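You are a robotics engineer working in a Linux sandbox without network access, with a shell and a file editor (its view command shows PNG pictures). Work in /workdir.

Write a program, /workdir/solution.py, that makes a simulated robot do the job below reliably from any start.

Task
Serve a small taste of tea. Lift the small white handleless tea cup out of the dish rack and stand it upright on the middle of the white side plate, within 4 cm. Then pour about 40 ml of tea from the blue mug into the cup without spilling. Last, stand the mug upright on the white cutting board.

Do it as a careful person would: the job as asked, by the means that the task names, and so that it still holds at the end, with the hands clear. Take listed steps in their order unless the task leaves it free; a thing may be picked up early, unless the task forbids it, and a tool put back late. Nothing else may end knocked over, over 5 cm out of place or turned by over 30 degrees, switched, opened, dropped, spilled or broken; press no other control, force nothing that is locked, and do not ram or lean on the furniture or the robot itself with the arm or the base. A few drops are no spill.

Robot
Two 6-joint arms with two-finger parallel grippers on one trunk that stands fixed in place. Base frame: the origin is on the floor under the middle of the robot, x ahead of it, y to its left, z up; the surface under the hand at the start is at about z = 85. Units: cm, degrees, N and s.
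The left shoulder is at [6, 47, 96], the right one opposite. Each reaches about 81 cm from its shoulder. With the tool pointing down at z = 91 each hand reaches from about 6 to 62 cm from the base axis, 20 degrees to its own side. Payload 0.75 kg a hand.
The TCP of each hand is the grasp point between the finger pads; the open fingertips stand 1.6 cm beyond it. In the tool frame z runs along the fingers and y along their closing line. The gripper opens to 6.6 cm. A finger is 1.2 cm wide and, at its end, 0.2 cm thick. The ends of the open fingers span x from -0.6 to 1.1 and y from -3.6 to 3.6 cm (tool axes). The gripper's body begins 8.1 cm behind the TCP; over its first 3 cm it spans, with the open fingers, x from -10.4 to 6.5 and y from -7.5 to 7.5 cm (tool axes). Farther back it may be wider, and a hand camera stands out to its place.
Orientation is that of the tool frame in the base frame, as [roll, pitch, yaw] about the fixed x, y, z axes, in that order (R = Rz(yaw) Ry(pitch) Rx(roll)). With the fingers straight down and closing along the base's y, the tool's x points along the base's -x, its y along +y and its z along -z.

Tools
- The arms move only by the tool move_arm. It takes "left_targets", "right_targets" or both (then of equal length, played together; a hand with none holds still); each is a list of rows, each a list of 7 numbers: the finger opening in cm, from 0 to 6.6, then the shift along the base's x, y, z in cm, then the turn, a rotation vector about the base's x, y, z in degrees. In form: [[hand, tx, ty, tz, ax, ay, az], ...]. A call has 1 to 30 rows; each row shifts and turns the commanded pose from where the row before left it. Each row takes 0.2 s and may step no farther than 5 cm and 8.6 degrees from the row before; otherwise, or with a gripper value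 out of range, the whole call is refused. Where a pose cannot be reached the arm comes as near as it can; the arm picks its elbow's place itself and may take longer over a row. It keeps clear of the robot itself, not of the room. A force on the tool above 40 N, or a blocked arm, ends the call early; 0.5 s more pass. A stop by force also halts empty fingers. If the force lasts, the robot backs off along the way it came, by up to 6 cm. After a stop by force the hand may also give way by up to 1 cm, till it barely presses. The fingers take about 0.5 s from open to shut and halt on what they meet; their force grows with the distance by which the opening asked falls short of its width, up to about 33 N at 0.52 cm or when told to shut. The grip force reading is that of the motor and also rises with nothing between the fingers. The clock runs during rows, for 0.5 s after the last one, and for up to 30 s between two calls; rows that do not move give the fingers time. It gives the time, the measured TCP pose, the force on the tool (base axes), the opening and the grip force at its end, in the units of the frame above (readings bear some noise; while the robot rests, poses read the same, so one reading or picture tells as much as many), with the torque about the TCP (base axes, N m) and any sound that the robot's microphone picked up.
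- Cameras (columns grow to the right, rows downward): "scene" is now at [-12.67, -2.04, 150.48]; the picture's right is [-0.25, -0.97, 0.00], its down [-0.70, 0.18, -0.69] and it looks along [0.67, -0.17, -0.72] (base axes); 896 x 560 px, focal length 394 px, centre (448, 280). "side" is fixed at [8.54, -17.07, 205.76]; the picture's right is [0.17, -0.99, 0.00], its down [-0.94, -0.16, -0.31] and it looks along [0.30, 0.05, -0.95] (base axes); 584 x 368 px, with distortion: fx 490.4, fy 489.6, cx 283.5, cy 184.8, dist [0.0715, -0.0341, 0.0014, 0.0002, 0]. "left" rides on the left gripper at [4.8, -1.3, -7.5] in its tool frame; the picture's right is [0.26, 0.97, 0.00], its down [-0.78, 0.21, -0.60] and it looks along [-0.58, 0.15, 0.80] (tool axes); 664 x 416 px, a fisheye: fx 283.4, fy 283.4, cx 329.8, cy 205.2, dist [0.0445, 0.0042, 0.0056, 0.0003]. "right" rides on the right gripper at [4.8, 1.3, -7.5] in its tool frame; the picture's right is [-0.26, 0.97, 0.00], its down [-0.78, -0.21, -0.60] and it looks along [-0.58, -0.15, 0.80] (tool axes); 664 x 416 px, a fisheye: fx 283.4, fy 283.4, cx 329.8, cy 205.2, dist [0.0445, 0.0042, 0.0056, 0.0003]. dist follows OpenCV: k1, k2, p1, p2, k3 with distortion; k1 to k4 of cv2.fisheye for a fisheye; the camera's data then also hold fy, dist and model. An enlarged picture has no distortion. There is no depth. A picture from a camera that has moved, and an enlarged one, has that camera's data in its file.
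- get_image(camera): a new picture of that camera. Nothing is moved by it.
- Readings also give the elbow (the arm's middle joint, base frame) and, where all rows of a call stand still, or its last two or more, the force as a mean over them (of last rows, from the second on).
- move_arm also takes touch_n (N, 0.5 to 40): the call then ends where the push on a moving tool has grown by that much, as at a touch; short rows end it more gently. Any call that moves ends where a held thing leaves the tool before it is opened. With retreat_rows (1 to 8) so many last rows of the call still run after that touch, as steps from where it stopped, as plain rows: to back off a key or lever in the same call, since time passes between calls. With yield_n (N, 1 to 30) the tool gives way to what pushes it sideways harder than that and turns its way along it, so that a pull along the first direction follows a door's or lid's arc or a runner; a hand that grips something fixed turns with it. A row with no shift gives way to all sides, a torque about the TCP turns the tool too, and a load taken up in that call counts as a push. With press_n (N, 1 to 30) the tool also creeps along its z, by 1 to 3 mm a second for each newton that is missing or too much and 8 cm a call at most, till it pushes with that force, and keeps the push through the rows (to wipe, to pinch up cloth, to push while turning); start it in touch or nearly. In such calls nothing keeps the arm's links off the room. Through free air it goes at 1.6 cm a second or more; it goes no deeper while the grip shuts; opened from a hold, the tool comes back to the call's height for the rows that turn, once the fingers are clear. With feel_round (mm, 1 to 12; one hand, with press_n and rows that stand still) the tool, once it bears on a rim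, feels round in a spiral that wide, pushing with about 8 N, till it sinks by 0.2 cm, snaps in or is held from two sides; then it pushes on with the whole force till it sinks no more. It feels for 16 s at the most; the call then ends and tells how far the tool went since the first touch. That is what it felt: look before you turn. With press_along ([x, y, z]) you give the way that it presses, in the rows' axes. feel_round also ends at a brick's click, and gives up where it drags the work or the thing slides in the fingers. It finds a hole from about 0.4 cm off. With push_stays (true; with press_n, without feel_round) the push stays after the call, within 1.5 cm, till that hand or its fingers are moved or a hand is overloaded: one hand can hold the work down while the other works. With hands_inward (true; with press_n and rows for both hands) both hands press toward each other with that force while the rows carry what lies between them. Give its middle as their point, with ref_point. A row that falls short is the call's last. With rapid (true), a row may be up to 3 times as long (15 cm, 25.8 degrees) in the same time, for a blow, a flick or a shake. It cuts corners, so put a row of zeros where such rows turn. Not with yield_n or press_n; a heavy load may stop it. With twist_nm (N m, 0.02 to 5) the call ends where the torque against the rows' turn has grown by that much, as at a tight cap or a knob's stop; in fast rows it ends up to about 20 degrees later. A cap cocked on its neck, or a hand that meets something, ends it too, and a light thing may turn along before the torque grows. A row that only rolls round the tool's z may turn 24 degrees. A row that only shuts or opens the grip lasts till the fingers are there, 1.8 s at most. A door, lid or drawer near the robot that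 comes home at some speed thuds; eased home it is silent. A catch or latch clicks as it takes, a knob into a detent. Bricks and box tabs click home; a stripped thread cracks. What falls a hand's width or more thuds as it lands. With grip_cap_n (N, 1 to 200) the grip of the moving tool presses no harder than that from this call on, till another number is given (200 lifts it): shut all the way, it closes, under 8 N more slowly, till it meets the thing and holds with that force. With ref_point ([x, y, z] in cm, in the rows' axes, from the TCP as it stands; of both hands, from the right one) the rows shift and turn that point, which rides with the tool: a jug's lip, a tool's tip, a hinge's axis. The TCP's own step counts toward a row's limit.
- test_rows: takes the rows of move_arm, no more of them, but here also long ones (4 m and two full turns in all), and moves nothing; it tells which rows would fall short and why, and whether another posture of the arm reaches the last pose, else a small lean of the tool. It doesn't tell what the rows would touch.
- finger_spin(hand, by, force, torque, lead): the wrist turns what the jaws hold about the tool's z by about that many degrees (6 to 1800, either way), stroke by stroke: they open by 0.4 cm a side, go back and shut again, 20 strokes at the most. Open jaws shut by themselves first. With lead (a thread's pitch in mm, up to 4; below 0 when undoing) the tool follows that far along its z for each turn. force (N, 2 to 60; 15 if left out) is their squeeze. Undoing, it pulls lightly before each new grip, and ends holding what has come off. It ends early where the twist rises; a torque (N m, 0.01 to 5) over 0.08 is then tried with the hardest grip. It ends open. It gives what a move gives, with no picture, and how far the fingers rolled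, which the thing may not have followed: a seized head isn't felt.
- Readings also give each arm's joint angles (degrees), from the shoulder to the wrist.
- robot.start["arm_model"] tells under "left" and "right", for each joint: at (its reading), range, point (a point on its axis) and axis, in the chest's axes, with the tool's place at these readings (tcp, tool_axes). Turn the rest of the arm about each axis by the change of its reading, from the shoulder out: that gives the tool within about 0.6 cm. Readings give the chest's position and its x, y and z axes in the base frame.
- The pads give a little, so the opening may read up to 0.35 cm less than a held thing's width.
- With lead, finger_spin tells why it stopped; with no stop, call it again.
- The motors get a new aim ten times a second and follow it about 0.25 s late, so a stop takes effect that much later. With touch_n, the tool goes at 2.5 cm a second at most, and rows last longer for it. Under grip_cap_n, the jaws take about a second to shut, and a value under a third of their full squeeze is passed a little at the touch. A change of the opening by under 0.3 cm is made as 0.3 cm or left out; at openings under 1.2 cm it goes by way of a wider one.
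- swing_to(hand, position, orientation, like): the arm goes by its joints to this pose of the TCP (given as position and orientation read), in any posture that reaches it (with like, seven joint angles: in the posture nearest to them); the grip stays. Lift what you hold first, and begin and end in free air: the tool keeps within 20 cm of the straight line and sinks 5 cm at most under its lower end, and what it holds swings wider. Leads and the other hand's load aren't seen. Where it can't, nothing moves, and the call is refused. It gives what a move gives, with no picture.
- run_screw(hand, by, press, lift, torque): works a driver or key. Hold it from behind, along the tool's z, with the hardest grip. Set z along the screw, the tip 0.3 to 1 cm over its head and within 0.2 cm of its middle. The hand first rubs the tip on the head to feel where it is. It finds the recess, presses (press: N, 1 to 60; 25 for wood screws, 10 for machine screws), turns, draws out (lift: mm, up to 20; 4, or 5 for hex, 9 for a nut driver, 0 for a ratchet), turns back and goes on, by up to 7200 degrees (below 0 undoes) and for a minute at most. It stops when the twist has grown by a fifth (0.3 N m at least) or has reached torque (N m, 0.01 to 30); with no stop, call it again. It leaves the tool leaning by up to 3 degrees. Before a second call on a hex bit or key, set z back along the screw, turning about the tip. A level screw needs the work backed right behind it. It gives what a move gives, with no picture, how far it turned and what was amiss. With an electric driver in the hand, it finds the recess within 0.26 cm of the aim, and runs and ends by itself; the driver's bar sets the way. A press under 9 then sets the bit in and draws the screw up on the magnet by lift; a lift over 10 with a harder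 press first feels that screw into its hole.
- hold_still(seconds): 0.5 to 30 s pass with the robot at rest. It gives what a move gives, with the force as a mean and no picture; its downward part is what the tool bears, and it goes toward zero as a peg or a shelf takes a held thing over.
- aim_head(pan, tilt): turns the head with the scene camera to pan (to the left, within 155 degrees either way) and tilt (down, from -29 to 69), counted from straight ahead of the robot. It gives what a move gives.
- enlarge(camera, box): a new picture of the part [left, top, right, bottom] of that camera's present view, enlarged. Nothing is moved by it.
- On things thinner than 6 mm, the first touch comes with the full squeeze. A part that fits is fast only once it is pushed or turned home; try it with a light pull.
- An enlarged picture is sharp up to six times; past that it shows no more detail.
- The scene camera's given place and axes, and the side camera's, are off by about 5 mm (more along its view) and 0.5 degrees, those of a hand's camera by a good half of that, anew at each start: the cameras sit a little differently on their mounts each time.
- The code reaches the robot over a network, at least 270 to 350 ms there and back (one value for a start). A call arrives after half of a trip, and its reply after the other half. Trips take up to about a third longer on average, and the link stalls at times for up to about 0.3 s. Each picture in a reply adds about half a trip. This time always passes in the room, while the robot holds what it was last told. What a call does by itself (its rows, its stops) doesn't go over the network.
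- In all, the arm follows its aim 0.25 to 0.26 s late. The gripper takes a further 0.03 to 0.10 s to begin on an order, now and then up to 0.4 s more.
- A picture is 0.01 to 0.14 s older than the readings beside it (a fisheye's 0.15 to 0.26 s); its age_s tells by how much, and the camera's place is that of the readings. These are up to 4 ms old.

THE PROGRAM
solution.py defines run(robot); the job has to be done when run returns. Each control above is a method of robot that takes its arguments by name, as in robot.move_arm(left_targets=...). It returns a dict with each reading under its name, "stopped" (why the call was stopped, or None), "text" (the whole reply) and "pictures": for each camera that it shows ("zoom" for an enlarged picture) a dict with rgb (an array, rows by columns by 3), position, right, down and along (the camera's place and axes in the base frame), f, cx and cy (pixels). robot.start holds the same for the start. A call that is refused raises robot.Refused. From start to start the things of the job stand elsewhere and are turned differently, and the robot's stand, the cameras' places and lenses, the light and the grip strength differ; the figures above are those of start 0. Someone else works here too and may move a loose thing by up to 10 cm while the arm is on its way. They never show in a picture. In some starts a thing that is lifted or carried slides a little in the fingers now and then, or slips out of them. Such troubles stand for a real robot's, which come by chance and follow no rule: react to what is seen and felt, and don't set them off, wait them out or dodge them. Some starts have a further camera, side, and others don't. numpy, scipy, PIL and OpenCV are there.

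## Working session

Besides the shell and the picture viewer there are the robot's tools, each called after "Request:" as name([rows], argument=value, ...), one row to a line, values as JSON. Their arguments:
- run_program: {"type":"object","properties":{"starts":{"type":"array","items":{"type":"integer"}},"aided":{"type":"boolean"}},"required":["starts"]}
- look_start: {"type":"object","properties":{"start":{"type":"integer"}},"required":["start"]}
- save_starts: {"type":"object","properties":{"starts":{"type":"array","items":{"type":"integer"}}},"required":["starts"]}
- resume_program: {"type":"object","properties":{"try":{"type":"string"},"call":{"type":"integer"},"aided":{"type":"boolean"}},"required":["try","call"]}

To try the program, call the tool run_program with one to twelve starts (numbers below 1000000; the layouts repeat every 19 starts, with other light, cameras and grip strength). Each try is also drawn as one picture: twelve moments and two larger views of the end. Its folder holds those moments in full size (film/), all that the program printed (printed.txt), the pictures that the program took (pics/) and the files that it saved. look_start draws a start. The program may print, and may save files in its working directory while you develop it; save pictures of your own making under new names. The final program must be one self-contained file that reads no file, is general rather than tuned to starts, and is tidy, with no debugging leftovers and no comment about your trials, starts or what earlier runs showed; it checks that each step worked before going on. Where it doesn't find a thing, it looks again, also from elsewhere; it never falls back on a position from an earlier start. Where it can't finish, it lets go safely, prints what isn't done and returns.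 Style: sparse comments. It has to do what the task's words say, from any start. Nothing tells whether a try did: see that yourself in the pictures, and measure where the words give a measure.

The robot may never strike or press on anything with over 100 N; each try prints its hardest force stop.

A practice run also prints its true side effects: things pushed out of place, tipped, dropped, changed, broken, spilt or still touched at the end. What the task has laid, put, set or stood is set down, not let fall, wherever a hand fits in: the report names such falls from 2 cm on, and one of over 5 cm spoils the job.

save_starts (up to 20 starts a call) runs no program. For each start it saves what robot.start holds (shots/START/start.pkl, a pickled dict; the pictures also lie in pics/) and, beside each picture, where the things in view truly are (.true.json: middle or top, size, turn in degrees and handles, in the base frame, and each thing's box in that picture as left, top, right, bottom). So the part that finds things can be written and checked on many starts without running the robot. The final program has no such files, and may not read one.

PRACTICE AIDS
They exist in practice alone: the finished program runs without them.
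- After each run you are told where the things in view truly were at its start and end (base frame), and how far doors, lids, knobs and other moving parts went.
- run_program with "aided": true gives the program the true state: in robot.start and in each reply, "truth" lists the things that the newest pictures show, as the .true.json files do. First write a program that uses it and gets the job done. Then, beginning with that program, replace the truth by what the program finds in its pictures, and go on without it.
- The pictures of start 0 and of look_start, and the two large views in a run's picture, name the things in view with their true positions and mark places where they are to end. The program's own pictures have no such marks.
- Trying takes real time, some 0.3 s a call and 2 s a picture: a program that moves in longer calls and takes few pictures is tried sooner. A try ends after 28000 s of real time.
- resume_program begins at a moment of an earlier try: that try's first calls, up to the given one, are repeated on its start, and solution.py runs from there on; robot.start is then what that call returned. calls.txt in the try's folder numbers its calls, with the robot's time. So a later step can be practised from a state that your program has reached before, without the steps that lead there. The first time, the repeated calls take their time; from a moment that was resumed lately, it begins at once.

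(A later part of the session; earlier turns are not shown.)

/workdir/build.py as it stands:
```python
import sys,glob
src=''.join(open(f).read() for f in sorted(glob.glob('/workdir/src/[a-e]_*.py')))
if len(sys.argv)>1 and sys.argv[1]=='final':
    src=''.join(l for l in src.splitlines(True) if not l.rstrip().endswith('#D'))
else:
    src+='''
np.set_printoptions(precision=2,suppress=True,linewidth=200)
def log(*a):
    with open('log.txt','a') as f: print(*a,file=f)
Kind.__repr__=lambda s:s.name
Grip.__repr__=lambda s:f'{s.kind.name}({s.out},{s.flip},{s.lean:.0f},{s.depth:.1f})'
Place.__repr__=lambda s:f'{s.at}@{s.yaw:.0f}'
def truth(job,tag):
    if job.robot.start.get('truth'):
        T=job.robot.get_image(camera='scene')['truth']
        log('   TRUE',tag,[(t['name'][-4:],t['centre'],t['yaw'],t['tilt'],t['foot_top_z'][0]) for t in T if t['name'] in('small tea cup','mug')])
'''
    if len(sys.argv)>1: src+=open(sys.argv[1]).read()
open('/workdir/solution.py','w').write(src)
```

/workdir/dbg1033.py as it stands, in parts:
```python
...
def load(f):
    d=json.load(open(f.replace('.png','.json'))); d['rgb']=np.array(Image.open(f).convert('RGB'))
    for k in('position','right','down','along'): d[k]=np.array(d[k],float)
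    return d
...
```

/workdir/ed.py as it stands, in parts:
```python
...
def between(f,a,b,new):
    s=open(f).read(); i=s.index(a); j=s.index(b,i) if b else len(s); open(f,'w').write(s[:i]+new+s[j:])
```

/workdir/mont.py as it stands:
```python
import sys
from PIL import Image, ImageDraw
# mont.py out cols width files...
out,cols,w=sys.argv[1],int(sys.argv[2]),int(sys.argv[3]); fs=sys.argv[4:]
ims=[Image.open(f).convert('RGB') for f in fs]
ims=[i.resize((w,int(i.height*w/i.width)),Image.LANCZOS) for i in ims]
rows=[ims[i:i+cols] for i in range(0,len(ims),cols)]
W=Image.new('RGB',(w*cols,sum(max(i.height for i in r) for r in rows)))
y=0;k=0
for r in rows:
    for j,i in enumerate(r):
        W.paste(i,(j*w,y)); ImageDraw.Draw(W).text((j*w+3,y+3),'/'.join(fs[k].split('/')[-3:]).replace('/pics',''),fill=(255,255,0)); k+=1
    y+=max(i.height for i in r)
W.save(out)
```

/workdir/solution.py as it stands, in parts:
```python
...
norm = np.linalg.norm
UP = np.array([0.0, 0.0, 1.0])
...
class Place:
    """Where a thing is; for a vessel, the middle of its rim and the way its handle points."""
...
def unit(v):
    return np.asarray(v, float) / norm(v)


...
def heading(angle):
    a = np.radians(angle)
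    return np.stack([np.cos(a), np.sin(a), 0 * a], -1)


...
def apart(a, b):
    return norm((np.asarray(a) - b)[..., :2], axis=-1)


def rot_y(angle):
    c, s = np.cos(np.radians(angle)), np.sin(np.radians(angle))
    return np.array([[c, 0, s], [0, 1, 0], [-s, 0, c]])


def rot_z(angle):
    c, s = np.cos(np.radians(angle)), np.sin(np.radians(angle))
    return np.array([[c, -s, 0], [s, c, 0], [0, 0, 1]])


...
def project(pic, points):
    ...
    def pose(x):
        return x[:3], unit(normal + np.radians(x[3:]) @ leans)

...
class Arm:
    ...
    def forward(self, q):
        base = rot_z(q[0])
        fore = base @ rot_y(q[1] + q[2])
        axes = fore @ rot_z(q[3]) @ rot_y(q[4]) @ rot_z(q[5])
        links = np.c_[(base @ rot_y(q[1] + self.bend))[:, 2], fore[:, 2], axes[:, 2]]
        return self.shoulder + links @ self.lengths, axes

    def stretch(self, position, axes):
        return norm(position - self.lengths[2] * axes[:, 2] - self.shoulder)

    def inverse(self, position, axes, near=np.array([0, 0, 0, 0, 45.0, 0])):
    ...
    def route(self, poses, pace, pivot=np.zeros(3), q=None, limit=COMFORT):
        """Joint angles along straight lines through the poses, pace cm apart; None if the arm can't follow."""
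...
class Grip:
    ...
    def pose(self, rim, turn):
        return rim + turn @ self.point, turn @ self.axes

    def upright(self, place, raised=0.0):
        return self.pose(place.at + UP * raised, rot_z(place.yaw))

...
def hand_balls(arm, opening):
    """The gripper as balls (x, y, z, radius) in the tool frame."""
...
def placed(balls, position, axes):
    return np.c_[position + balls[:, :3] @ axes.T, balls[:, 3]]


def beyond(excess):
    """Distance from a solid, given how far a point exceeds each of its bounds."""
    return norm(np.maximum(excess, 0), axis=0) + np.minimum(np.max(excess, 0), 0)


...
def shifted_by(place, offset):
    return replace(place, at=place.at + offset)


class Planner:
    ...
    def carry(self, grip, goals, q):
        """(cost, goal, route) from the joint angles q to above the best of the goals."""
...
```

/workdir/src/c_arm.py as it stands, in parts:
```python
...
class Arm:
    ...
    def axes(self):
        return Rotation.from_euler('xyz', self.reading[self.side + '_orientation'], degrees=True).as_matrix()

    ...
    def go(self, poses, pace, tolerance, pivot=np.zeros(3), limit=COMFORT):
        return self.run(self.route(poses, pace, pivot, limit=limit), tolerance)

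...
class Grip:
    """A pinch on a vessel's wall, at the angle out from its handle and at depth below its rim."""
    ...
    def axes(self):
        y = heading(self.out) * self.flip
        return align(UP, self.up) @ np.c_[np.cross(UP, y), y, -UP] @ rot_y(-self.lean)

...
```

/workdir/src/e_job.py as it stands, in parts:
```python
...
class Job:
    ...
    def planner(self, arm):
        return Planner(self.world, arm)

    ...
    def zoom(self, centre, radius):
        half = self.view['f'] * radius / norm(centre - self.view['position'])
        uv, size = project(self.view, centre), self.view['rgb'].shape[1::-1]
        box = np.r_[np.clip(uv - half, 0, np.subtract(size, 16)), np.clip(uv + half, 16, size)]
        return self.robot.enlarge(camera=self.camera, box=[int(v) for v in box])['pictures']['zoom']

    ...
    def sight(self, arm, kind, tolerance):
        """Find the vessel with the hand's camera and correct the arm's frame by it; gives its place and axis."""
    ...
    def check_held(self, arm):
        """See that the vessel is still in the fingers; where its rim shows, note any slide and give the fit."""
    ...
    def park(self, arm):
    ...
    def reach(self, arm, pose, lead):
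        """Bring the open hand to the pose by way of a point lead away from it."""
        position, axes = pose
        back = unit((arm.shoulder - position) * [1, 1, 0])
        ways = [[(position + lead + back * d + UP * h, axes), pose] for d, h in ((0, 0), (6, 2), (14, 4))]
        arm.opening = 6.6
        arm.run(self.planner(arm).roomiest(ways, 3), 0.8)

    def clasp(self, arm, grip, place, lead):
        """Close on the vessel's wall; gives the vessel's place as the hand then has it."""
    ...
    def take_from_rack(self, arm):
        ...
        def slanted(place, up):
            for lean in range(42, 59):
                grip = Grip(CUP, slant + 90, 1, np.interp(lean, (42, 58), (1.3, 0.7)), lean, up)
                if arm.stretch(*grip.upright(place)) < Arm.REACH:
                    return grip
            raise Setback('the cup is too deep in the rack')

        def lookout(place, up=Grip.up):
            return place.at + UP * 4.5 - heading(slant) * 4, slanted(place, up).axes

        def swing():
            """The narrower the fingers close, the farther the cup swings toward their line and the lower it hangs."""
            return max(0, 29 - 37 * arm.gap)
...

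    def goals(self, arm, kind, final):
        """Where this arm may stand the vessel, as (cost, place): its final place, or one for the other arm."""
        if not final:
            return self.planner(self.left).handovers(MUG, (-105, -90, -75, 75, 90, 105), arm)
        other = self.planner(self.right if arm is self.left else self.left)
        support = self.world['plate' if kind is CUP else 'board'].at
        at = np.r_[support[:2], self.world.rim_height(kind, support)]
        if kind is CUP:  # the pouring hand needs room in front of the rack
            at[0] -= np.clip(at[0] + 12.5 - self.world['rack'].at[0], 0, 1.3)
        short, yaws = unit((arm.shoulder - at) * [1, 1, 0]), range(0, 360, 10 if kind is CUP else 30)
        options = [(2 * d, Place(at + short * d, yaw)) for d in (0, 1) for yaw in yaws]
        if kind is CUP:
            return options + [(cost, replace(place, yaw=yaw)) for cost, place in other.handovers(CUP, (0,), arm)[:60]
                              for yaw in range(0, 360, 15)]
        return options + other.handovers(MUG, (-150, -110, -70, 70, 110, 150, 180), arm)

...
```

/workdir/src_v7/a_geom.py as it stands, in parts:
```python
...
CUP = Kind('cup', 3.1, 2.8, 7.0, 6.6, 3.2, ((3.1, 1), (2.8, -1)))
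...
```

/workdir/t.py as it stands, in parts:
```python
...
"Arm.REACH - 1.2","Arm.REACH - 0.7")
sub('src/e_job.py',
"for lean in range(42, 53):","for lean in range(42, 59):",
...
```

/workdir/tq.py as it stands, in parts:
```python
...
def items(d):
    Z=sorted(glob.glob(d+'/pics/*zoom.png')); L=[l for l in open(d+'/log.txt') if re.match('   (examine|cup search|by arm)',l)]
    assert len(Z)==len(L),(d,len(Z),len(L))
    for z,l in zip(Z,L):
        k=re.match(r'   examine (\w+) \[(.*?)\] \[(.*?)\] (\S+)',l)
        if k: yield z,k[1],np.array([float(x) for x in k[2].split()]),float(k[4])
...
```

View /tmp/m.png

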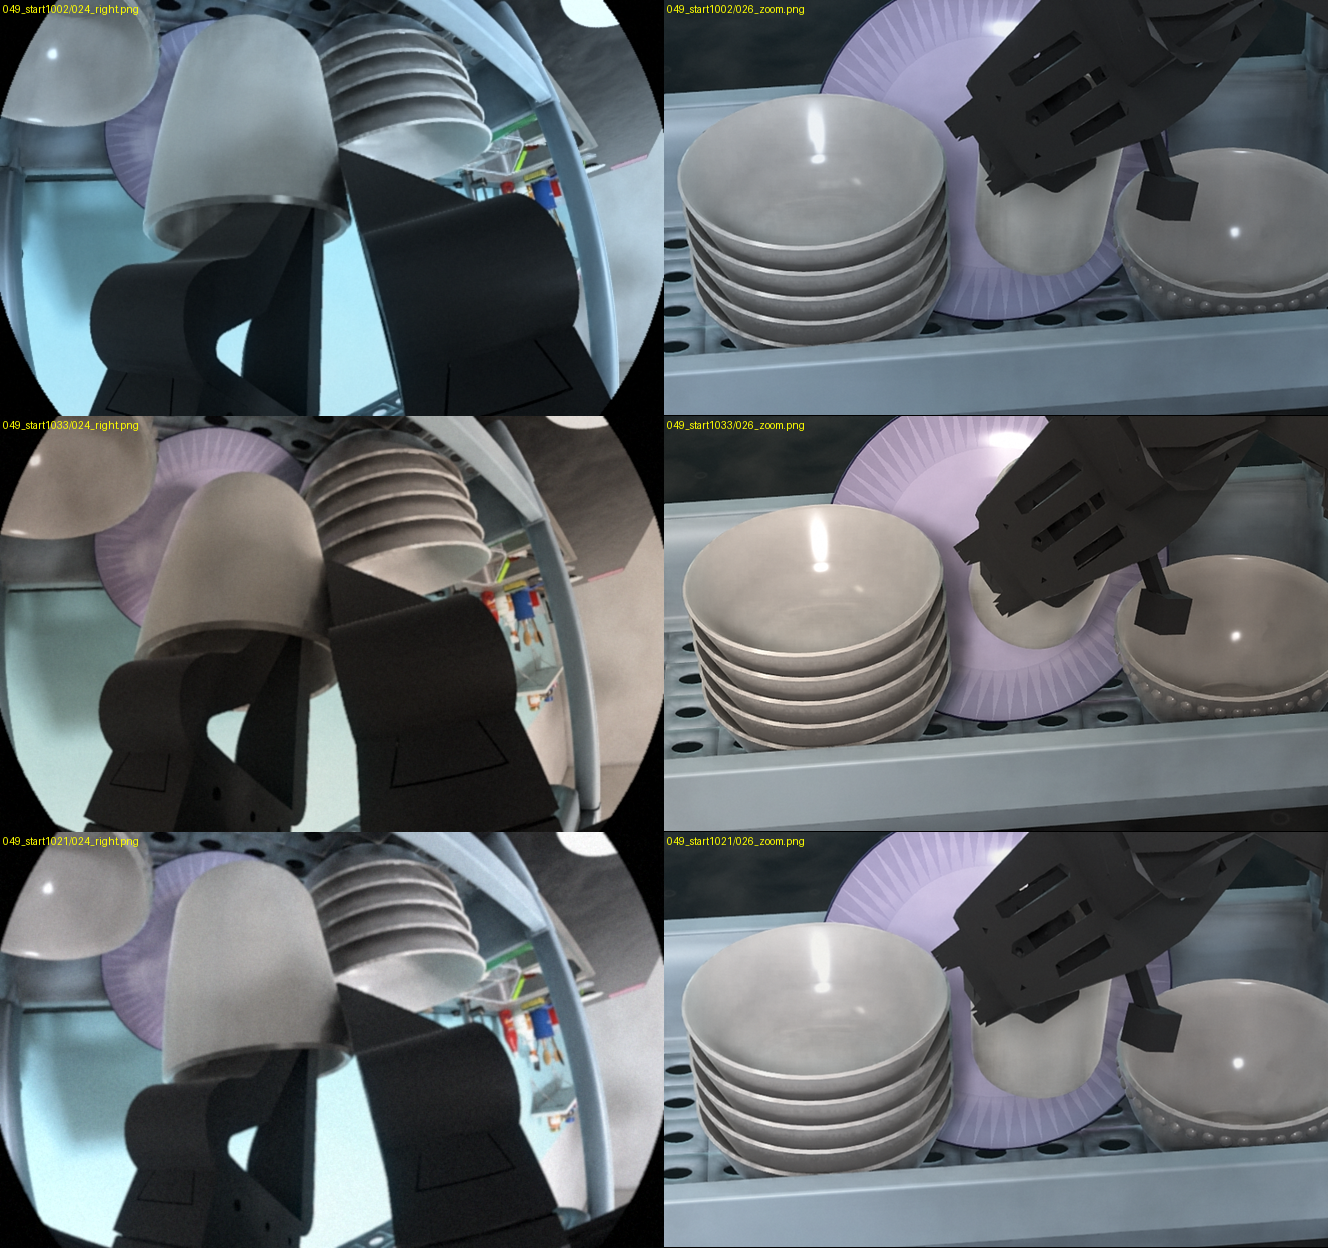

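```bash
cd /workdir && python3 - <<'E'
from PIL import Image
fs=['runs/048_start1002/film/02_24s.png','runs/048_start1002/film/03_36s.png','runs/049_start1002/film/10_30s.png','runs/049_start1021/film/11_35s.png']
import glob
fs[3]=sorted(glob.glob('runs/049_start1021/film/*'))[-1]
for i,f in enumerate(fs):
    im=Image.open(f); print(im.size); w,h=im.size
    im.crop((int(w*.25),int(h*.1),int(w*.75),int(h*.6))).resize((900,560),Image.LANCZOS).save(f'/tmp/c{i}.png')
E
python3 mont.py /tmp/m.png 2 760 /tmp/c0.png /tmp/c1.png /tmp/c2.png /tmp/c3.png; sed -n 14,26p runs/048_start1002/calls.txt; ls runs/049_start1002/pics | grep side
```

```text
(640, 400)
(640, 400)
(640, 400)
(640, 400)
14 21.2 s move_arm
15 22.5 s move_arm
16 24.2 s move_arm
17 27.4 s move_arm
18 28.6 s move_arm
19 29.0 s get_image
20 36.1 s move_arm
21 38.4 s move_arm
22 39.7 s move_arm
23 41.0 s move_arm
24 42.5 s move_arm
25 46.4 s move_arm
26 47.7 s aim_head
000_side.json
000_side.png
```

View /tmp/m.png

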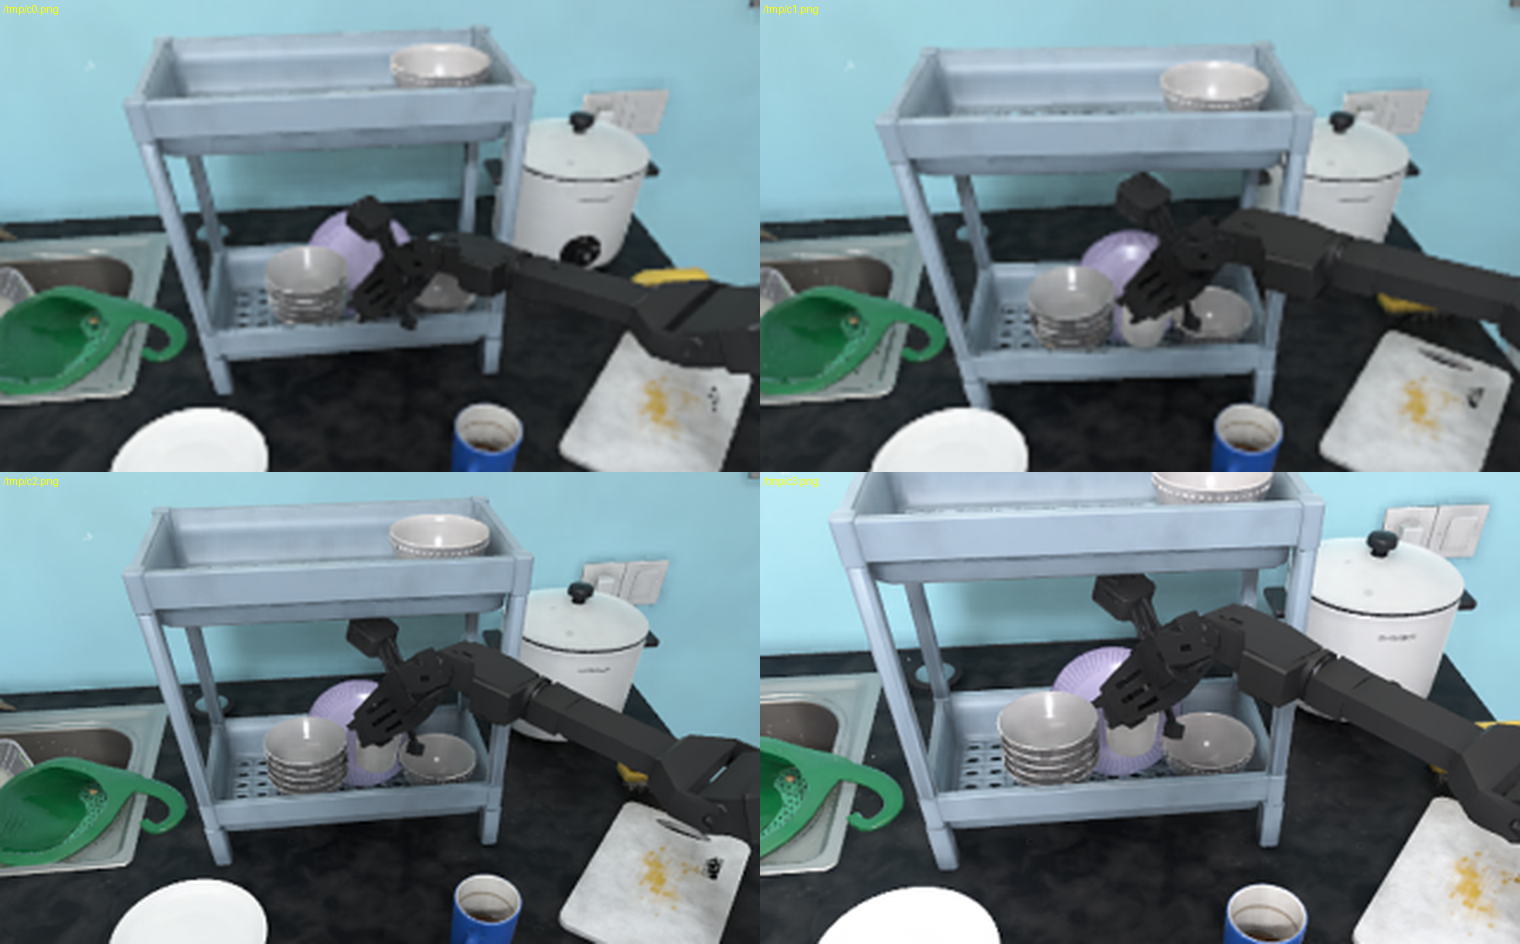

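```bash
cd /workdir && cat > t_block.py <<'E'

def run(robot):
    import pickle
    job=Job(robot); a=job.right; out=[]
    job.park(job.left); job.park(a)
    robot.aim_head(pan=-20,tilt=40)
    for yaw,lean in ((70,42),(40,42),(-20,42),(70,64)):
        ax=Grip(CUP,yaw+90,1,1,lean).axes
        try: a.go([(np.array([30,-12,108.]),ax)],3,0.3)
        except Setback as s: print(s); continue
        job.view=robot.get_image(camera='scene')['pictures']['scene']; job.camera='scene'
        out.append((job.zoom(a.position+a.axes@[-3,0,-8],15),a.position,a.axes))
    pickle.dump(out,open('block.pkl','wb'))
E
python3 build.py t_block.py; python3 - <<'E'
import json,glob
for f in glob.glob('/workdir/shots/200/**/*scene*.true.json',recursive=True):
    d=json.load(open(f)); 
    for t in (d if isinstance(d,list) else d.get('things',d)):
        if 'rack' in t['name'] or 'bowl' in t['name'] or 'patterned' in t['name']: print(t)
E
```

```text
{'name': 'beaded rice bowl', 'centre': [62.1, -11.3, 123.6], 'size': [11.6, 11.6, 6.3], 'yaw': -60.0, 'tilt': 0, 'foot_top_z': [120.5, 126.8], 'box': [413, 117, 467, 143]}
{'name': 'beaded rice bowl', 'centre': [60.3, -12.8, 92.8], 'size': [11.6, 11.6, 6.3], 'yaw': -90.0, 'tilt': 0, 'foot_top_z': [89.7, 96.0], 'box': [426, 235, 469, 265]}
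{'name': 'dish rack', 'centre': [63.0, 0.8, 106.0], 'size': [43.6, 22.4, 42.0], 'yaw': -90.0, 'tilt': 0, 'foot_top_z': [85.0, 127.0], 'box': [261, 107, 489, 311]}
```

Request:
run_program(starts=[1026], aided=true)

```text
start 1026: the program ran to its end; ended at 18 s after 13 calls; force stops 0; side effects: none; picture: runs/050_start1026/film.png
truly, at the start (base frame, cm): small tea cup middle [58.0, -7.8, 93.2], turned -90.0 degrees; side plate top [35.0, 9.1, 85.6], turned 176.0 degrees; mug middle [32.2, -12.5, 89.7], turned 132.0 degrees; board top [38.1, -39.7, 86.1], turned -94.0 degrees; beaded rice bowl middle [62.1, -16.3, 123.6], turned -60.0 degrees; plastic board middle [38.1, -39.7, 85.5], turned -94.0 degrees; beaded rice bowl middle [60.3, -17.8, 92.8], turned -90.0 degrees; dish rack middle [63.0, -4.3, 106.0], turned -90.0 degrees
truly, at the end (base frame, cm): small tea cup middle [58.0, -7.8, 93.2], turned -90.0 degrees; side plate top [35.0, 9.1, 85.6], turned 176.0 degrees; mug middle [32.2, -12.5, 89.7], turned 132.0 degrees; board top [38.1, -39.7, 86.1], turned -94.0 degrees; side plate middle [35.0, 9.1, 86.0], turned 176.0 degrees; dish rack middle [63.0, -4.3, 106.0], turned -90.0 degrees; beaded rice bowl middle [60.3, -17.8, 92.8], turned -90.0 degrees; cream soup bowl middle [60.2, 1.5, 97.8], turned -90.0 degrees; cream soup bowl middle [60.2, 1.4, 96.4], turned -90.0 degrees; cream soup bowl middle [60.2, 1.5, 95.1], turned -90.0 degrees; plastic board middle [38.1, -39.7, 85.5], turned -94.0 degrees; beaded rice bowl middle [62.1, -16.3, 123.6], turned -60.0 degrees; cream soup bowl middle [60.3, 1.5, 93.7], turned -90.0 degrees; cream soup bowl middle [60.3, 1.5, 92.4], turned -90.0 degrees; patterned side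 plate middle [69.1, -7.0, 94.6], turned -99.0 degrees
a pose is out of reach for the right arm
```

```bash
cd /workdir && cat > vblock.py <<'E'
import pickle,glob,numpy as np,cv2
from PIL import Image
from solution import *
out=pickle.load(open(glob.glob('runs/050_start1026/**/block.pkl',recursive=True)[0],'rb'))
for i,(p,pos,ax) in enumerate(out):
    im=p['rgb'].astype(float); im=(255*(im/255)**.55).astype(np.uint8).copy()
    print(i,unit(pos-p['position'])@ax)
    for x in range(-14,9,2):
        for z in range(-22,3,2):
            u=project(p,pos+ax@[x,0,z]); cv2.circle(im,(int(u[0]),int(u[1])),2,(255,255,0) if x%10==0 or z%10==0 else (0,255,255),-1)
    for b in [[-10,0,-11.5,2.5]]:
        c=pos+ax@b[:3]; u=project(p,c); cv2.circle(im,(int(u[0]),int(u[1])),int(p['f']*b[3]/norm(c-p['position'])),(255,0,0),1)
    Image.fromarray(im).save(f'/tmp/b{i}.png')
E
python3 vblock.py; python3 mont.py /tmp/m.png 3 560 /tmp/b[0-2].png
```

```text
0 [ 0.4  -0.7   0.59]
1 [ 0.15 -0.56  0.82]
2 [-0.05  0.1   0.99]
```

View /tmp/m.png

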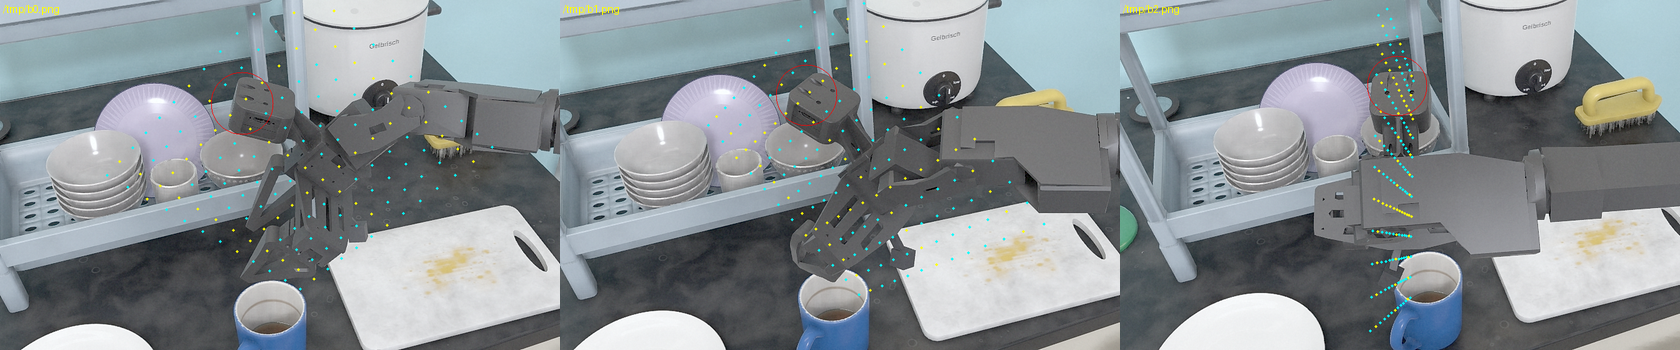

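```bash
cd /workdir && cat > vblock.py <<'E'
import pickle,glob,itertools,numpy as np,cv2
from PIL import Image
from solution import *
out=pickle.load(open(glob.glob('runs/050_start1026/**/block.pkl',recursive=True)[0],'rb'))
c0=np.array([-8.3,0,-11.6]); R=rot_y(20)
box=np.array([c0+R@(np.array(s)*[2.1,2.1,1.2]) for s in itertools.product((-1,1),repeat=3)])
print(box)
for i,(p,pos,ax) in enumerate(out):
    im=p['rgb'].astype(float); im=(255*(im/255)**.55).astype(np.uint8).copy()
    im=cv2.resize(im,None,fx=3,fy=3,interpolation=cv2.INTER_CUBIC)
    U=(project(p,pos+box@ax.T)*3+1).astype(int)
    for a in range(8):
        for b in (1,2,4):
            cv2.line(im,tuple(map(int,U[a])),tuple(map(int,U[a^b])),(255,0,0),2)
    for q in ([4.8,1.3,-7.5],[0,0,0],[0,0,-24.7]):
        u=project(p,pos+ax@q)*3+1; cv2.circle(im,(int(u[0]),int(u[1])),8,(0,255,0),-1)
    for y in (-7.5,7.5):
        u=project(p,pos+ax@[0,y,-9.6])*3+1; cv2.circle(im,(int(u[0]),int(u[1])),8,(0,255,255),-1)
    cx,cy=U.mean(0).astype(int)
    Image.fromarray(im).crop((cx-450,cy-250,cx+650,cy+1100)).save(f'/tmp/b{i}.png')
E
python3 vblock.py; python3 mont.py /tmp/m.png 3 520 /tmp/b[0-2].png
```

```text
[[-10.68  -2.1  -12.01]
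 [ -9.86  -2.1   -9.75]
 [-10.68   2.1  -12.01]
 [ -9.86   2.1   -9.75]
 [ -6.74  -2.1  -13.45]
 [ -5.92  -2.1  -11.19]
 [ -6.74   2.1  -13.45]
 [ -5.92   2.1  -11.19]]
```

View /tmp/m.png

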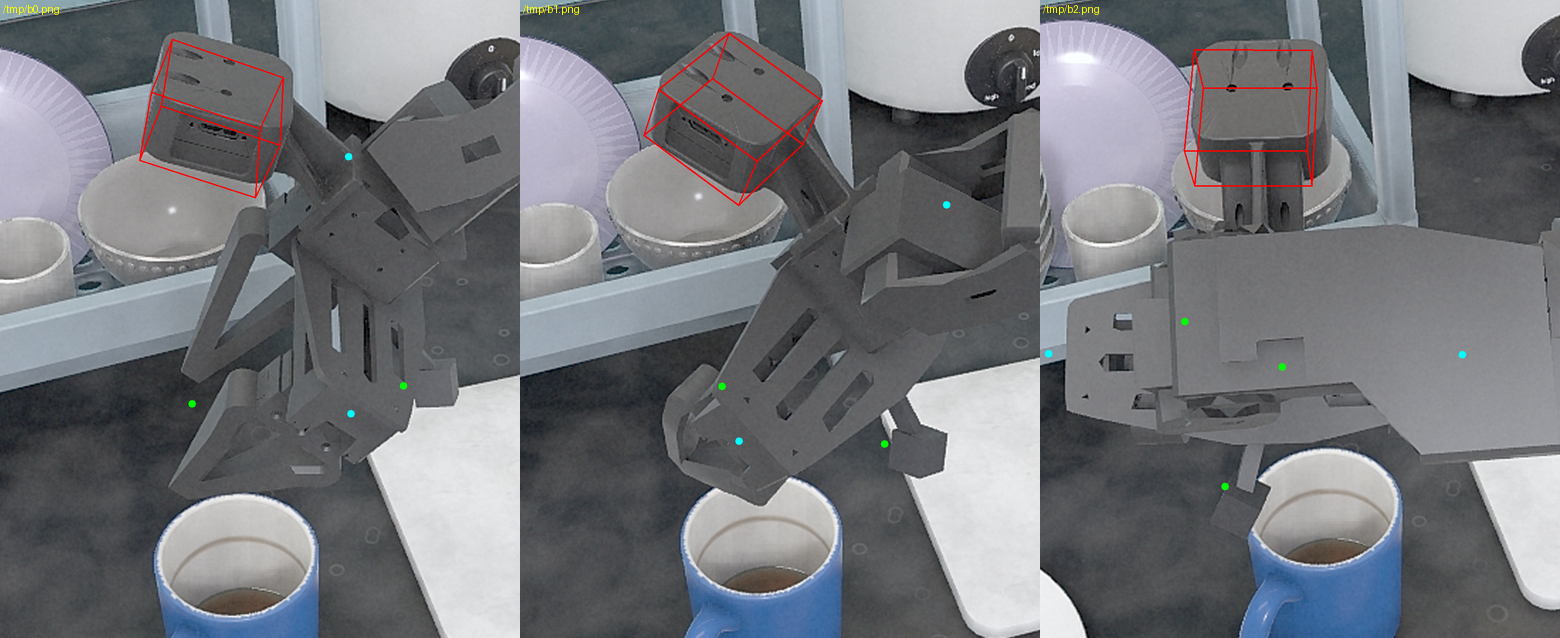

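```bash
cd /workdir && python3 build.py && cat > exitpath.py <<'E'
import pickle,itertools,numpy as np
from solution import *
class R: start=pickle.load(open('shots/200/start.pkl','rb'))
arm=Arm(R,'right')
block=np.array([[x,y,z] for x,z in((-10.7,-12.2),(-9.9,-9.75),(-6.7,-13.6),(-8.7,-12.9)) for y in np.linspace(-2.3,2.3,5)])
def cup_pts(grip,slide,swing):
    a=np.arange(0,360,15.)
    P=np.vstack([3.1*heading(a)-UP*d for d in np.linspace(0,7,8)])-UP*slide-grip.point
    return (P@grip.axes)@rot_y(-swing).T
def boxd(p,x0,x1,z0,z1): return beyond([np.maximum(x0-p[:,0],p[:,0]-x1),np.maximum(z0-p[:,2],p[:,2]-z1)]).min()
def evaluate(y,dxerr,way,show=False):
    place=Place(np.array([58+dxerr,y,96.7]))
    for lean in range(42,59):
        grip=Grip(CUP,132,1,np.interp(lean,(42,58),(1.3,.7)),lean)
        if arm.stretch(*grip.upright(place))<58: break
    q=arm.inverse(*grip.upright(place))
    qs=arm.route(way(grip,place),0.3,grip.foot,q,57.4)
    if not qs: return None
    m={k:[] for k in('tier','rail0','rail2','stack','bowl','hand','q5')}
    for q in qs:
        p,r=arm.forward(q); p=p-[dxerr,0,0]
        m['tier'].append(boxd(p+block@r.T,51.8,75,120.2,127))
        hb=placed(hand_balls(arm,1)[:19],p,r)
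        m['hand'].append(min((beyond([np.maximum(51.8-hb[:,0],hb[:,0]-53.6),hb[:,2]-96.3])-hb[:,3]).min(),
                         (beyond([apart(hb[:,:3],[53.3,y+3.6-20,0])-1.5])-hb[:,3]).min()))
        m['q5'].append(q[4])
        for k,sl in(('rail0',0),('rail2',2)):
            m[k].append(min(boxd(p+cup_pts(grip,sl,sw)@r.T,51.8,53.6,85,96.3) for sw in(0,15,30)))
        c=np.vstack([p+cup_pts(grip,0,sw)@r.T for sw in (0,10)])
        m['stack'].append(beyond([apart(c,[60.2,y+9.3,0])-6,c[:,2]-100.5]).min())
        m['bowl'].append(beyond([apart(c,[60.3,y-10,0])-5.8,c[:,2]-96]).min())
    return lean,{k:round(float(min(v[4:])),1) for k,v in m.items()}
def old(grip,place):
    place=shifted_by(place,-heading(42)*.9)
    return [grip.upright(place,2),grip.upright(place,7.6)]+[grip.upright(shifted_by(place,-heading(0)*d),7.6+h) for d,h in((1.2,.4),(11.2,.9))]
def make(steps,axis):
    def way(grip,place):
        place=shifted_by(place,-heading(42)*.9); out=[]
        for d,h,t in steps:
            turn=rot_z(axis)@rot_y(-t*(1-(grip.lean-42)/40))@rot_z(-axis)
            foot=place.at+[-d,0,h-7]
            out.append(grip.pose(foot+turn@UP*7,turn))
        return out
    return way
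if __name__=='__main__':
  cands={'old':old}
  for ax in(0,20,42):
    for t in(15,20,25):
        cands[f'ax{ax} t{t}']=make([(0,2,0),(0,6,t*.7),(0,9,t),(0.6,11,t),(11.2,11,t/2)],ax)
  for n,w in cands.items():
    for y,e in((-7.8,0),(-2.8,0),(2.2,0.5)): print(n,y,evaluate(y,e,w))
E
python3 exitpath.py
```

```text
old -7.8 (42, {'tier': 0.4, 'rail0': 0.6, 'rail2': -0.9, 'stack': 0.1, 'bowl': 1.0, 'hand': 1.1, 'q5': 37.1})
old -2.8 (42, {'tier': 0.4, 'rail0': 0.6, 'rail2': -0.9, 'stack': 0.1, 'bowl': 1.0, 'hand': 1.1, 'q5': 43.3})
old 2.2 (52, {'tier': 0.4, 'rail0': 0.6, 'rail2': -0.9, 'stack': 0.1, 'bowl': 0.9, 'hand': 1.1, 'q5': 33.0})
ax0 t15 -7.8 (42, {'tier': -0.0, 'rail0': 0.4, 'rail2': 0.4, 'stack': 0.1, 'bowl': 1.0, 'hand': 1.1, 'q5': 27.1})
ax0 t15 -2.8 (42, {'tier': -0.0, 'rail0': 0.4, 'rail2': 0.4, 'stack': 0.1, 'bowl': 1.0, 'hand': 1.1, 'q5': 33.0})
ax0 t15 2.2 (52, {'tier': 0.1, 'rail0': 0.5, 'rail2': 0.5, 'stack': 0.1, 'bowl': 0.9, 'hand': 1.1, 'q5': 28.5})
ax0 t20 -7.8 (42, {'tier': 1.1, 'rail0': 0.3, 'rail2': 0.3, 'stack': 0.1, 'bowl': 1.0, 'hand': 1.1, 'q5': 20.8})
ax0 t20 -2.8 (42, {'tier': 1.1, 'rail0': 0.3, 'rail2': 0.3, 'stack': 0.1, 'bowl': 1.0, 'hand': 1.1, 'q5': 26.8})
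ax0 t20 2.2 (52, {'tier': 1.1, 'rail0': 0.4, 'rail2': 0.4, 'stack': 0.1, 'bowl': 0.9, 'hand': 1.1, 'q5': 24.0})
ax0 t25 -7.8 (42, {'tier': 2.8, 'rail0': 0.2, 'rail2': 0.2, 'stack': 0.1, 'bowl': 1.0, 'hand': 1.1, 'q5': 16.2})
ax0 t25 -2.8 (42, {'tier': 2.8, 'rail0': 0.2, 'rail2': 0.2, 'stack': 0.1, 'bowl': 1.0, 'hand': 1.1, 'q5': 22.2})
ax0 t25 2.2 (52, {'tier': 2.4, 'rail0': 0.3, 'rail2': 0.3, 'stack': 0.1, 'bowl': 0.9, 'hand': 1.1, 'q5': 20.2})
ax20 t15 -7.8 (42, {'tier': -0.3, 'rail0': 0.4, 'rail2': 0.4, 'stack': 0.1, 'bowl': 1.0, 'hand': 1.1, 'q5': 22.2})
ax20 t15 -2.8 (42, {'tier': -0.3, 'rail0': 0.4, 'rail2': 0.4, 'stack': 0.1, 'bowl': 1.0, 'hand': 1.1, 'q5': 27.3})
ax20 t15 2.2 (52, {'tier': 0.2, 'rail0': 0.5, 'rail2': 0.5, 'stack': 0.1, 'bowl': 0.9, 'hand': 1.1, 'q5': 24.0})
ax20 t20 -7.8 (42, {'tier': 0.8, 'rail0': 0.3, 'rail2': 0.3, 'stack': 0.1, 'bowl': 1.0, 'hand': 1.1, 'q5': 13.6})
ax20 t20 -2.8 (42, {'tier': 0.8, 'rail0': 0.3, 'rail2': 0.3, 'stack': 0.1, 'bowl': 1.0, 'hand': 1.1, 'q5': 18.9})
ax20 t20 2.2 (52, {'tier': 0.9, 'rail0': 0.4, 'rail2': 0.4, 'stack': 0.1, 'bowl': 0.9, 'hand': 1.1, 'q5': 17.8})
ax20 t25 -7.8 (42, {'tier': 2.3, 'rail0': 0.2, 'rail2': 0.2, 'stack': 0.1, 'bowl': 1.0, 'hand': 1.1, 'q5': 6.4})
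ax20 t25 -2.8 (42, {'tier': 2.3, 'rail0': 0.2, 'rail2': 0.2, 'stack': 0.1, 'bowl': 1.0, 'hand': 1.1, 'q5': 12.2})
ax20 t25 2.2 (52, {'tier': 2.1, 'rail0': 0.3, 'rail2': 0.3, 'stack': 0.1, 'bowl': 0.9, 'hand': 1.1, 'q5': 12.8})
ax42 t15 -7.8 (42, {'tier': -1.1, 'rail0': 0.5, 'rail2': 0.5, 'stack': 0.1, 'bowl': 0.9, 'hand': 1.1, 'q5': 21.3})
ax42 t15 -2.8 (42, {'tier': -1.1, 'rail0': 0.5, 'rail2': 0.5, 'stack': 0.1, 'bowl': 0.9, 'hand': 1.1, 'q5': 25.0})
ax42 t15 2.2 (52, {'tier': -0.3, 'rail0': 0.5, 'rail2': 0.5, 'stack': 0.1, 'bowl': 0.9, 'hand': 1.1, 'q5': 21.7})
ax42 t20 -7.8 (42, {'tier': 0.1, 'rail0': 0.4, 'rail2': 0.4, 'stack': 0.1, 'bowl': 0.8, 'hand': 1.1, 'q5': 12.4})
ax42 t20 -2.8 (42, {'tier': 0.1, 'rail0': 0.4, 'rail2': 0.4, 'stack': 0.1, 'bowl': 0.8, 'hand': 1.1, 'q5': 15.4})
ax42 t20 2.2 (52, {'tier': 0.6, 'rail0': 0.5, 'rail2': 0.5, 'stack': 0.1, 'bowl': 0.9, 'hand': 1.1, 'q5': 14.3})
ax42 t25 -7.8 (42, {'tier': 1.3, 'rail0': 0.3, 'rail2': 0.3, 'stack': 0.1, 'bowl': 0.8, 'hand': 1.1, 'q5': 5.0})
ax42 t25 -2.8 (42, {'tier': 1.3, 'rail0': 0.3, 'rail2': 0.3, 'stack': 0.1, 'bowl': 0.8, 'hand': 1.1, 'q5': 6.0})
ax42 t25 2.2 (52, {'tier': 1.2, 'rail0': 0.4, 'rail2': 0.4, 'stack': 0.1, 'bowl': 0.9, 'hand': 1.1, 'q5': 7.6})
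```

```bash
cd /workdir && cat > ex2.py <<'E'
from exitpath import *
import exitpath
for n,steps in {
 'a':[(0,2,0),(0,5.5,3),(-1,8.5,22),(0,11,24),(11.2,11,12)],
 'b':[(0,2,0),(0,5,0),(-1.2,8.5,24),(0,11,24),(11.2,11,10)],
 'c':[(0,2,0),(0,5.5,0),(-1,8,20),(0.5,10.5,25),(11.2,10.5,5)],
 'd':[(0,2,0),(0,5.5,0),(-1,8,20),(0.5,10.5,25),(11.2,10.5,0)],
 'e':[(0,5.5,0),(-1,8,22),(1,10.5,25),(11.2,10.5,0)],
 'f':[(0,2,0),(0,5,0),(-1,8,24),(1,10.5,24),(12,10.5,0)],
 }.items():
    for y,e in((-7.8,0),(-2.8,0),(-2.8,1),(2.2,0.5),(2.2,1.5)): print(n,y,evaluate(y,e,make(steps,0)))
place=Place(np.array([58,-7.8,96.7])); g=Grip(CUP,132,1,1.3,42)
np.set_printoptions(precision=0,suppress=True)
print(np.array(arm.route(make(steps,0)(g,place),1.5,g.foot,arm.inverse(*g.upright(place)),57.4)))
E
python3 ex2.py
```

```text
a -7.8 (42, {'tier': 1.7, 'rail0': 0.6, 'rail2': 0.6, 'stack': 0.1, 'bowl': 0.9, 'hand': 1.1, 'q5': 18.2})
a -2.8 (42, {'tier': 1.7, 'rail0': 0.6, 'rail2': 0.6, 'stack': 0.1, 'bowl': 0.9, 'hand': 1.1, 'q5': 24.4})
a -2.8 (42, {'tier': 1.7, 'rail0': 0.5, 'rail2': 0.5, 'stack': 0.1, 'bowl': 0.9, 'hand': 1.1, 'q5': 24.9})
a 2.2 (52, {'tier': 1.6, 'rail0': 0.5, 'rail2': 0.5, 'stack': 0.1, 'bowl': 0.9, 'hand': 1.1, 'q5': 22.3})
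a 2.2 (55, {'tier': 1.5, 'rail0': 0.6, 'rail2': 0.6, 'stack': 0.1, 'bowl': 0.9, 'hand': 1.2, 'q5': 20.1})
b -7.8 (42, {'tier': 1.9, 'rail0': 0.6, 'rail2': 0.6, 'stack': 0.1, 'bowl': 0.8, 'hand': 1.1, 'q5': 16.4})
b -2.8 (42, {'tier': 1.9, 'rail0': 0.6, 'rail2': 0.6, 'stack': 0.1, 'bowl': 0.8, 'hand': 1.1, 'q5': 22.6})
b -2.8 (42, {'tier': 1.9, 'rail0': 0.6, 'rail2': 0.6, 'stack': 0.1, 'bowl': 0.8, 'hand': 1.1, 'q5': 22.9})
b 2.2 (52, {'tier': 1.6, 'rail0': 0.6, 'rail2': 0.6, 'stack': 0.1, 'bowl': 0.8, 'hand': 1.1, 'q5': 20.8})
b 2.2 (55, {'tier': 1.5, 'rail0': 0.6, 'rail2': 0.6, 'stack': 0.1, 'bowl': 0.8, 'hand': 1.2, 'q5': 18.7})
c -7.8 (42, {'tier': 1.8, 'rail0': 0.6, 'rail2': 0.6, 'stack': 0.1, 'bowl': 0.9, 'hand': 1.1, 'q5': 18.0})
c -2.8 (42, {'tier': 1.8, 'rail0': 0.6, 'rail2': 0.6, 'stack': 0.1, 'bowl': 0.9, 'hand': 1.1, 'q5': 24.0})
c -2.8 (42, {'tier': 1.8, 'rail0': 0.6, 'rail2': 0.6, 'stack': 0.1, 'bowl': 0.9, 'hand': 1.1, 'q5': 24.1})
c 2.2 (52, {'tier': 1.8, 'rail0': 0.6, 'rail2': 0.6, 'stack': 0.1, 'bowl': 0.9, 'hand': 1.1, 'q5': 21.9})
c 2.2 (55, {'tier': 1.9, 'rail0': 0.6, 'rail2': 0.6, 'stack': 0.1, 'bowl': 0.9, 'hand': 1.2, 'q5': 19.7})
d -7.8 (42, {'tier': 1.8, 'rail0': 0.6, 'rail2': 0.6, 'stack': 0.1, 'bowl': 0.9, 'hand': 1.1, 'q5': 18.0})
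d -2.8 (42, {'tier': 1.8, 'rail0': 0.6, 'rail2': 0.6, 'stack': 0.1, 'bowl': 0.9, 'hand': 1.1, 'q5': 24.0})
d -2.8 (42, {'tier': 1.8, 'rail0': 0.6, 'rail2': 0.6, 'stack': 0.1, 'bowl': 0.9, 'hand': 1.1, 'q5': 24.1})
d 2.2 (52, {'tier': 1.8, 'rail0': 0.6, 'rail2': 0.6, 'stack': 0.1, 'bowl': 0.9, 'hand': 1.1, 'q5': 21.9})
d 2.2 (55, {'tier': 1.9, 'rail0': 0.6, 'rail2': 0.6, 'stack': 0.1, 'bowl': 0.9, 'hand': 1.2, 'q5': 19.7})
e -7.8 (42, {'tier': 2.0, 'rail0': 0.6, 'rail2': 0.6, 'stack': -0.1, 'bowl': 0.9, 'hand': 1.4, 'q5': 17.6})
e -2.8 (42, {'tier': 2.0, 'rail0': 0.6, 'rail2': 0.6, 'stack': -0.1, 'bowl': 0.9, 'hand': 1.4, 'q5': 23.7})
e -2.8 (42, {'tier': 2.0, 'rail0': 0.6, 'rail2': 0.6, 'stack': -0.1, 'bowl': 0.9, 'hand': 1.4, 'q5': 23.9})
e 2.2 (52, {'tier': 2.0, 'rail0': 0.6, 'rail2': 0.6, 'stack': -0.2, 'bowl': 0.9, 'hand': 1.4, 'q5': 21.5})
e 2.2 (55, {'tier': 2.1, 'rail0': 0.6, 'rail2': 0.6, 'stack': -0.2, 'bowl': 0.9, 'hand': 1.5, 'q5': 19.3})
f -7.8 (42, {'tier': 2.3, 'rail0': 0.6, 'rail2': 0.6, 'stack': 0.1, 'bowl': 0.9, 'hand': 1.1, 'q5': 15.8})
f -2.8 (42, {'tier': 2.3, 'rail0': 0.6, 'rail2': 0.6, 'stack': 0.1, 'bowl': 0.9, 'hand': 1.1, 'q5': 21.9})
f -2.8 (42, {'tier': 2.3, 'rail0': 0.6, 'rail2': 0.6, 'stack': 0.1, 'bowl': 0.9, 'hand': 1.1, 'q5': 22.2})
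f 2.2 (52, {'tier': 2.4, 'rail0': 0.6, 'rail2': 0.6, 'stack': 0.1, 'bowl': 0.8, 'hand': 1.1, 'q5': 20.0})
f 2.2 (55, {'tier': 2.4, 'rail0': 0.6, 'rail2': 0.6, 'stack': 0.1, 'bowl': 0.8, 'hand': 1.2, 'q5': 17.9})
[[ 38.  35.  66.   4.  37.  -6.]
 [ 38.  34.  67.   4.  38.  -6.]
 [ 38.  33.  65.   4.  39.  -6.]
 [ 38.  33.  64.   4.  41.  -6.]
 [ 38.  33.  63.   4.  43.  -6.]
 [ 39.  31.  67.   0.  38.  -4.]
 [ 40.  29.  71.  -4.  32.  -2.]
 [ 41.  27.  74. -10.  28.   2.]
 [ 41.  26.  78. -17.  23.   8.]
 [ 42.  25.  81. -28.  19.  17.]
 [ 43.  24.  84. -44.  16.  31.]
 [ 44.  23.  84. -43.  17.  30.]
 [ 44.  21.  85. -42.  18.  29.]
 [ 45.  20.  85. -42.  19.  29.]
 [ 45.  19.  85. -34.  21.  23.]
 [ 46.  18.  85. -28.  24.  19.]
 [ 46.  16.  85. -23.  27.  16.]
 [ 47.  16.  85. -18.  30.  13.]
 [ 47.  15.  84. -15.  33.  12.]
 [ 47.  14.  84. -12.  36.  10.]
 [ 48.  13.  84.  -9.  39.  10.]
 [ 48.  13.  83.  -6.  42.   9.]]
```

```bash
cd /workdir && python3 - <<'E'
from ed import *
between('src/e_job.py',"        def swing():","    def goals(",'''        def raised(back, height, tip):
            """The held cup this far back from its place and above it, its rim tipped toward the robot."""
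            turn = rot_y(-tip * (82 - grip.lean) / 40)
            foot = place.at - heading(slant) * 0.9 - inward * back + UP * (height - CUP.height)
            return grip.pose(foot + turn @ UP * CUP.height, turn)
        self.reach(arm, lookout(shifted_by(self.world['cup'], arm.offset)), UP * 2 - inward * 10)
        arm.go([lookout(*self.sight(arm, CUP, 4))], 1.2, 0.5)
        place, up = self.sight(arm, CUP, 2)
        grip = slanted(place, up)
        place = self.clasp(arm, grip, place, UP * 3.8 - heading(slant) * 1.2)
        # Tipping takes the top of the hand out from under the upper tier, so the cup can pass well over the rail.
        out = self.world['cup'].at[0] - self.world['rack'].at[0] + CUP.radius + 2
        for stage in ([(0, 2, 0), (0, 5, 0)], [(-1, 8, 24), (1, 11.3, 24)], [(out / 2, 11.5, 20), (out, 11, 0)]):
            arm.go([raised(*step) for step in stage], 0.6, 0.6, grip.foot, Arm.REACH - 0.6)
            truth(self, 'lifted') #D
            self.check_held(arm)
        swing = max(0, 29 - 37 * arm.gap)  # the narrower the fingers close, the nearer the cup hangs to their line
        arm.holds = replace(grip, lean=grip.lean - swing, depth=grip.depth - swing / 20)

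''')
E
python3 build.py; cat > tcarry.py <<'E'
import pickle,numpy as np,sys,time
from solution import *
import solution
solution.log=lambda *a:None
class R: start=pickle.load(open('shots/200/start.pkl','rb'))
job=Job(R); w=job.world
w.update(plate=Place(np.array([36.5,24.75,87])),board=Place(np.array([34,-32.5,86.1]),85),rack=Place(np.array([50.5,.5,85])),mug=Place(np.array([35.07,1.92,94.5]),148),cup=Place(np.array([56.7,-2.5,96.7])))
a=job.right; a.offset=np.array([2.37,-1.82,-.64])
for up in((0,0,1),tuple(unit([5.5,-3.3,57]))):
  for swing in (0,5,10,15,20):
    g=Grip(CUP,132,1,1.3,44,up); q=a.inverse(*g.upright(Place(np.array([47.5,-4.6,104.5]))))
    a.holds=replace(g,lean=44-swing,depth=1.3-swing/20)
    t=time.time(); c,goal,qs=job.planner(a).carry(a.holds,job.goals(a,CUP,True),q); print(swing,round(c,1),goal,round(time.time()-t,1))
E
python3 tcarry.py
```

```text
0 25.7 [26.23 12.   92.  ]@15 0.4
5 25.5 [26.23  0.   92.  ]@15 0.4
10 25.3 [26.23  0.   92.  ]@15 0.4
15 25.3 [26.23  0.   92.  ]@15 0.4
20 25.2 [26.23  0.   92.  ]@15 0.4
0 25.3 [26.23  0.   92.  ]@15 0.4
5 25.2 [26.23  0.   92.  ]@15 0.4
10 25.2 [26.23  0.   92.  ]@15 0.4
15 25.2 [26.23  0.   92.  ]@15 0.4
20 25.2 [26.23  0.   92.  ]@15 0.5
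```

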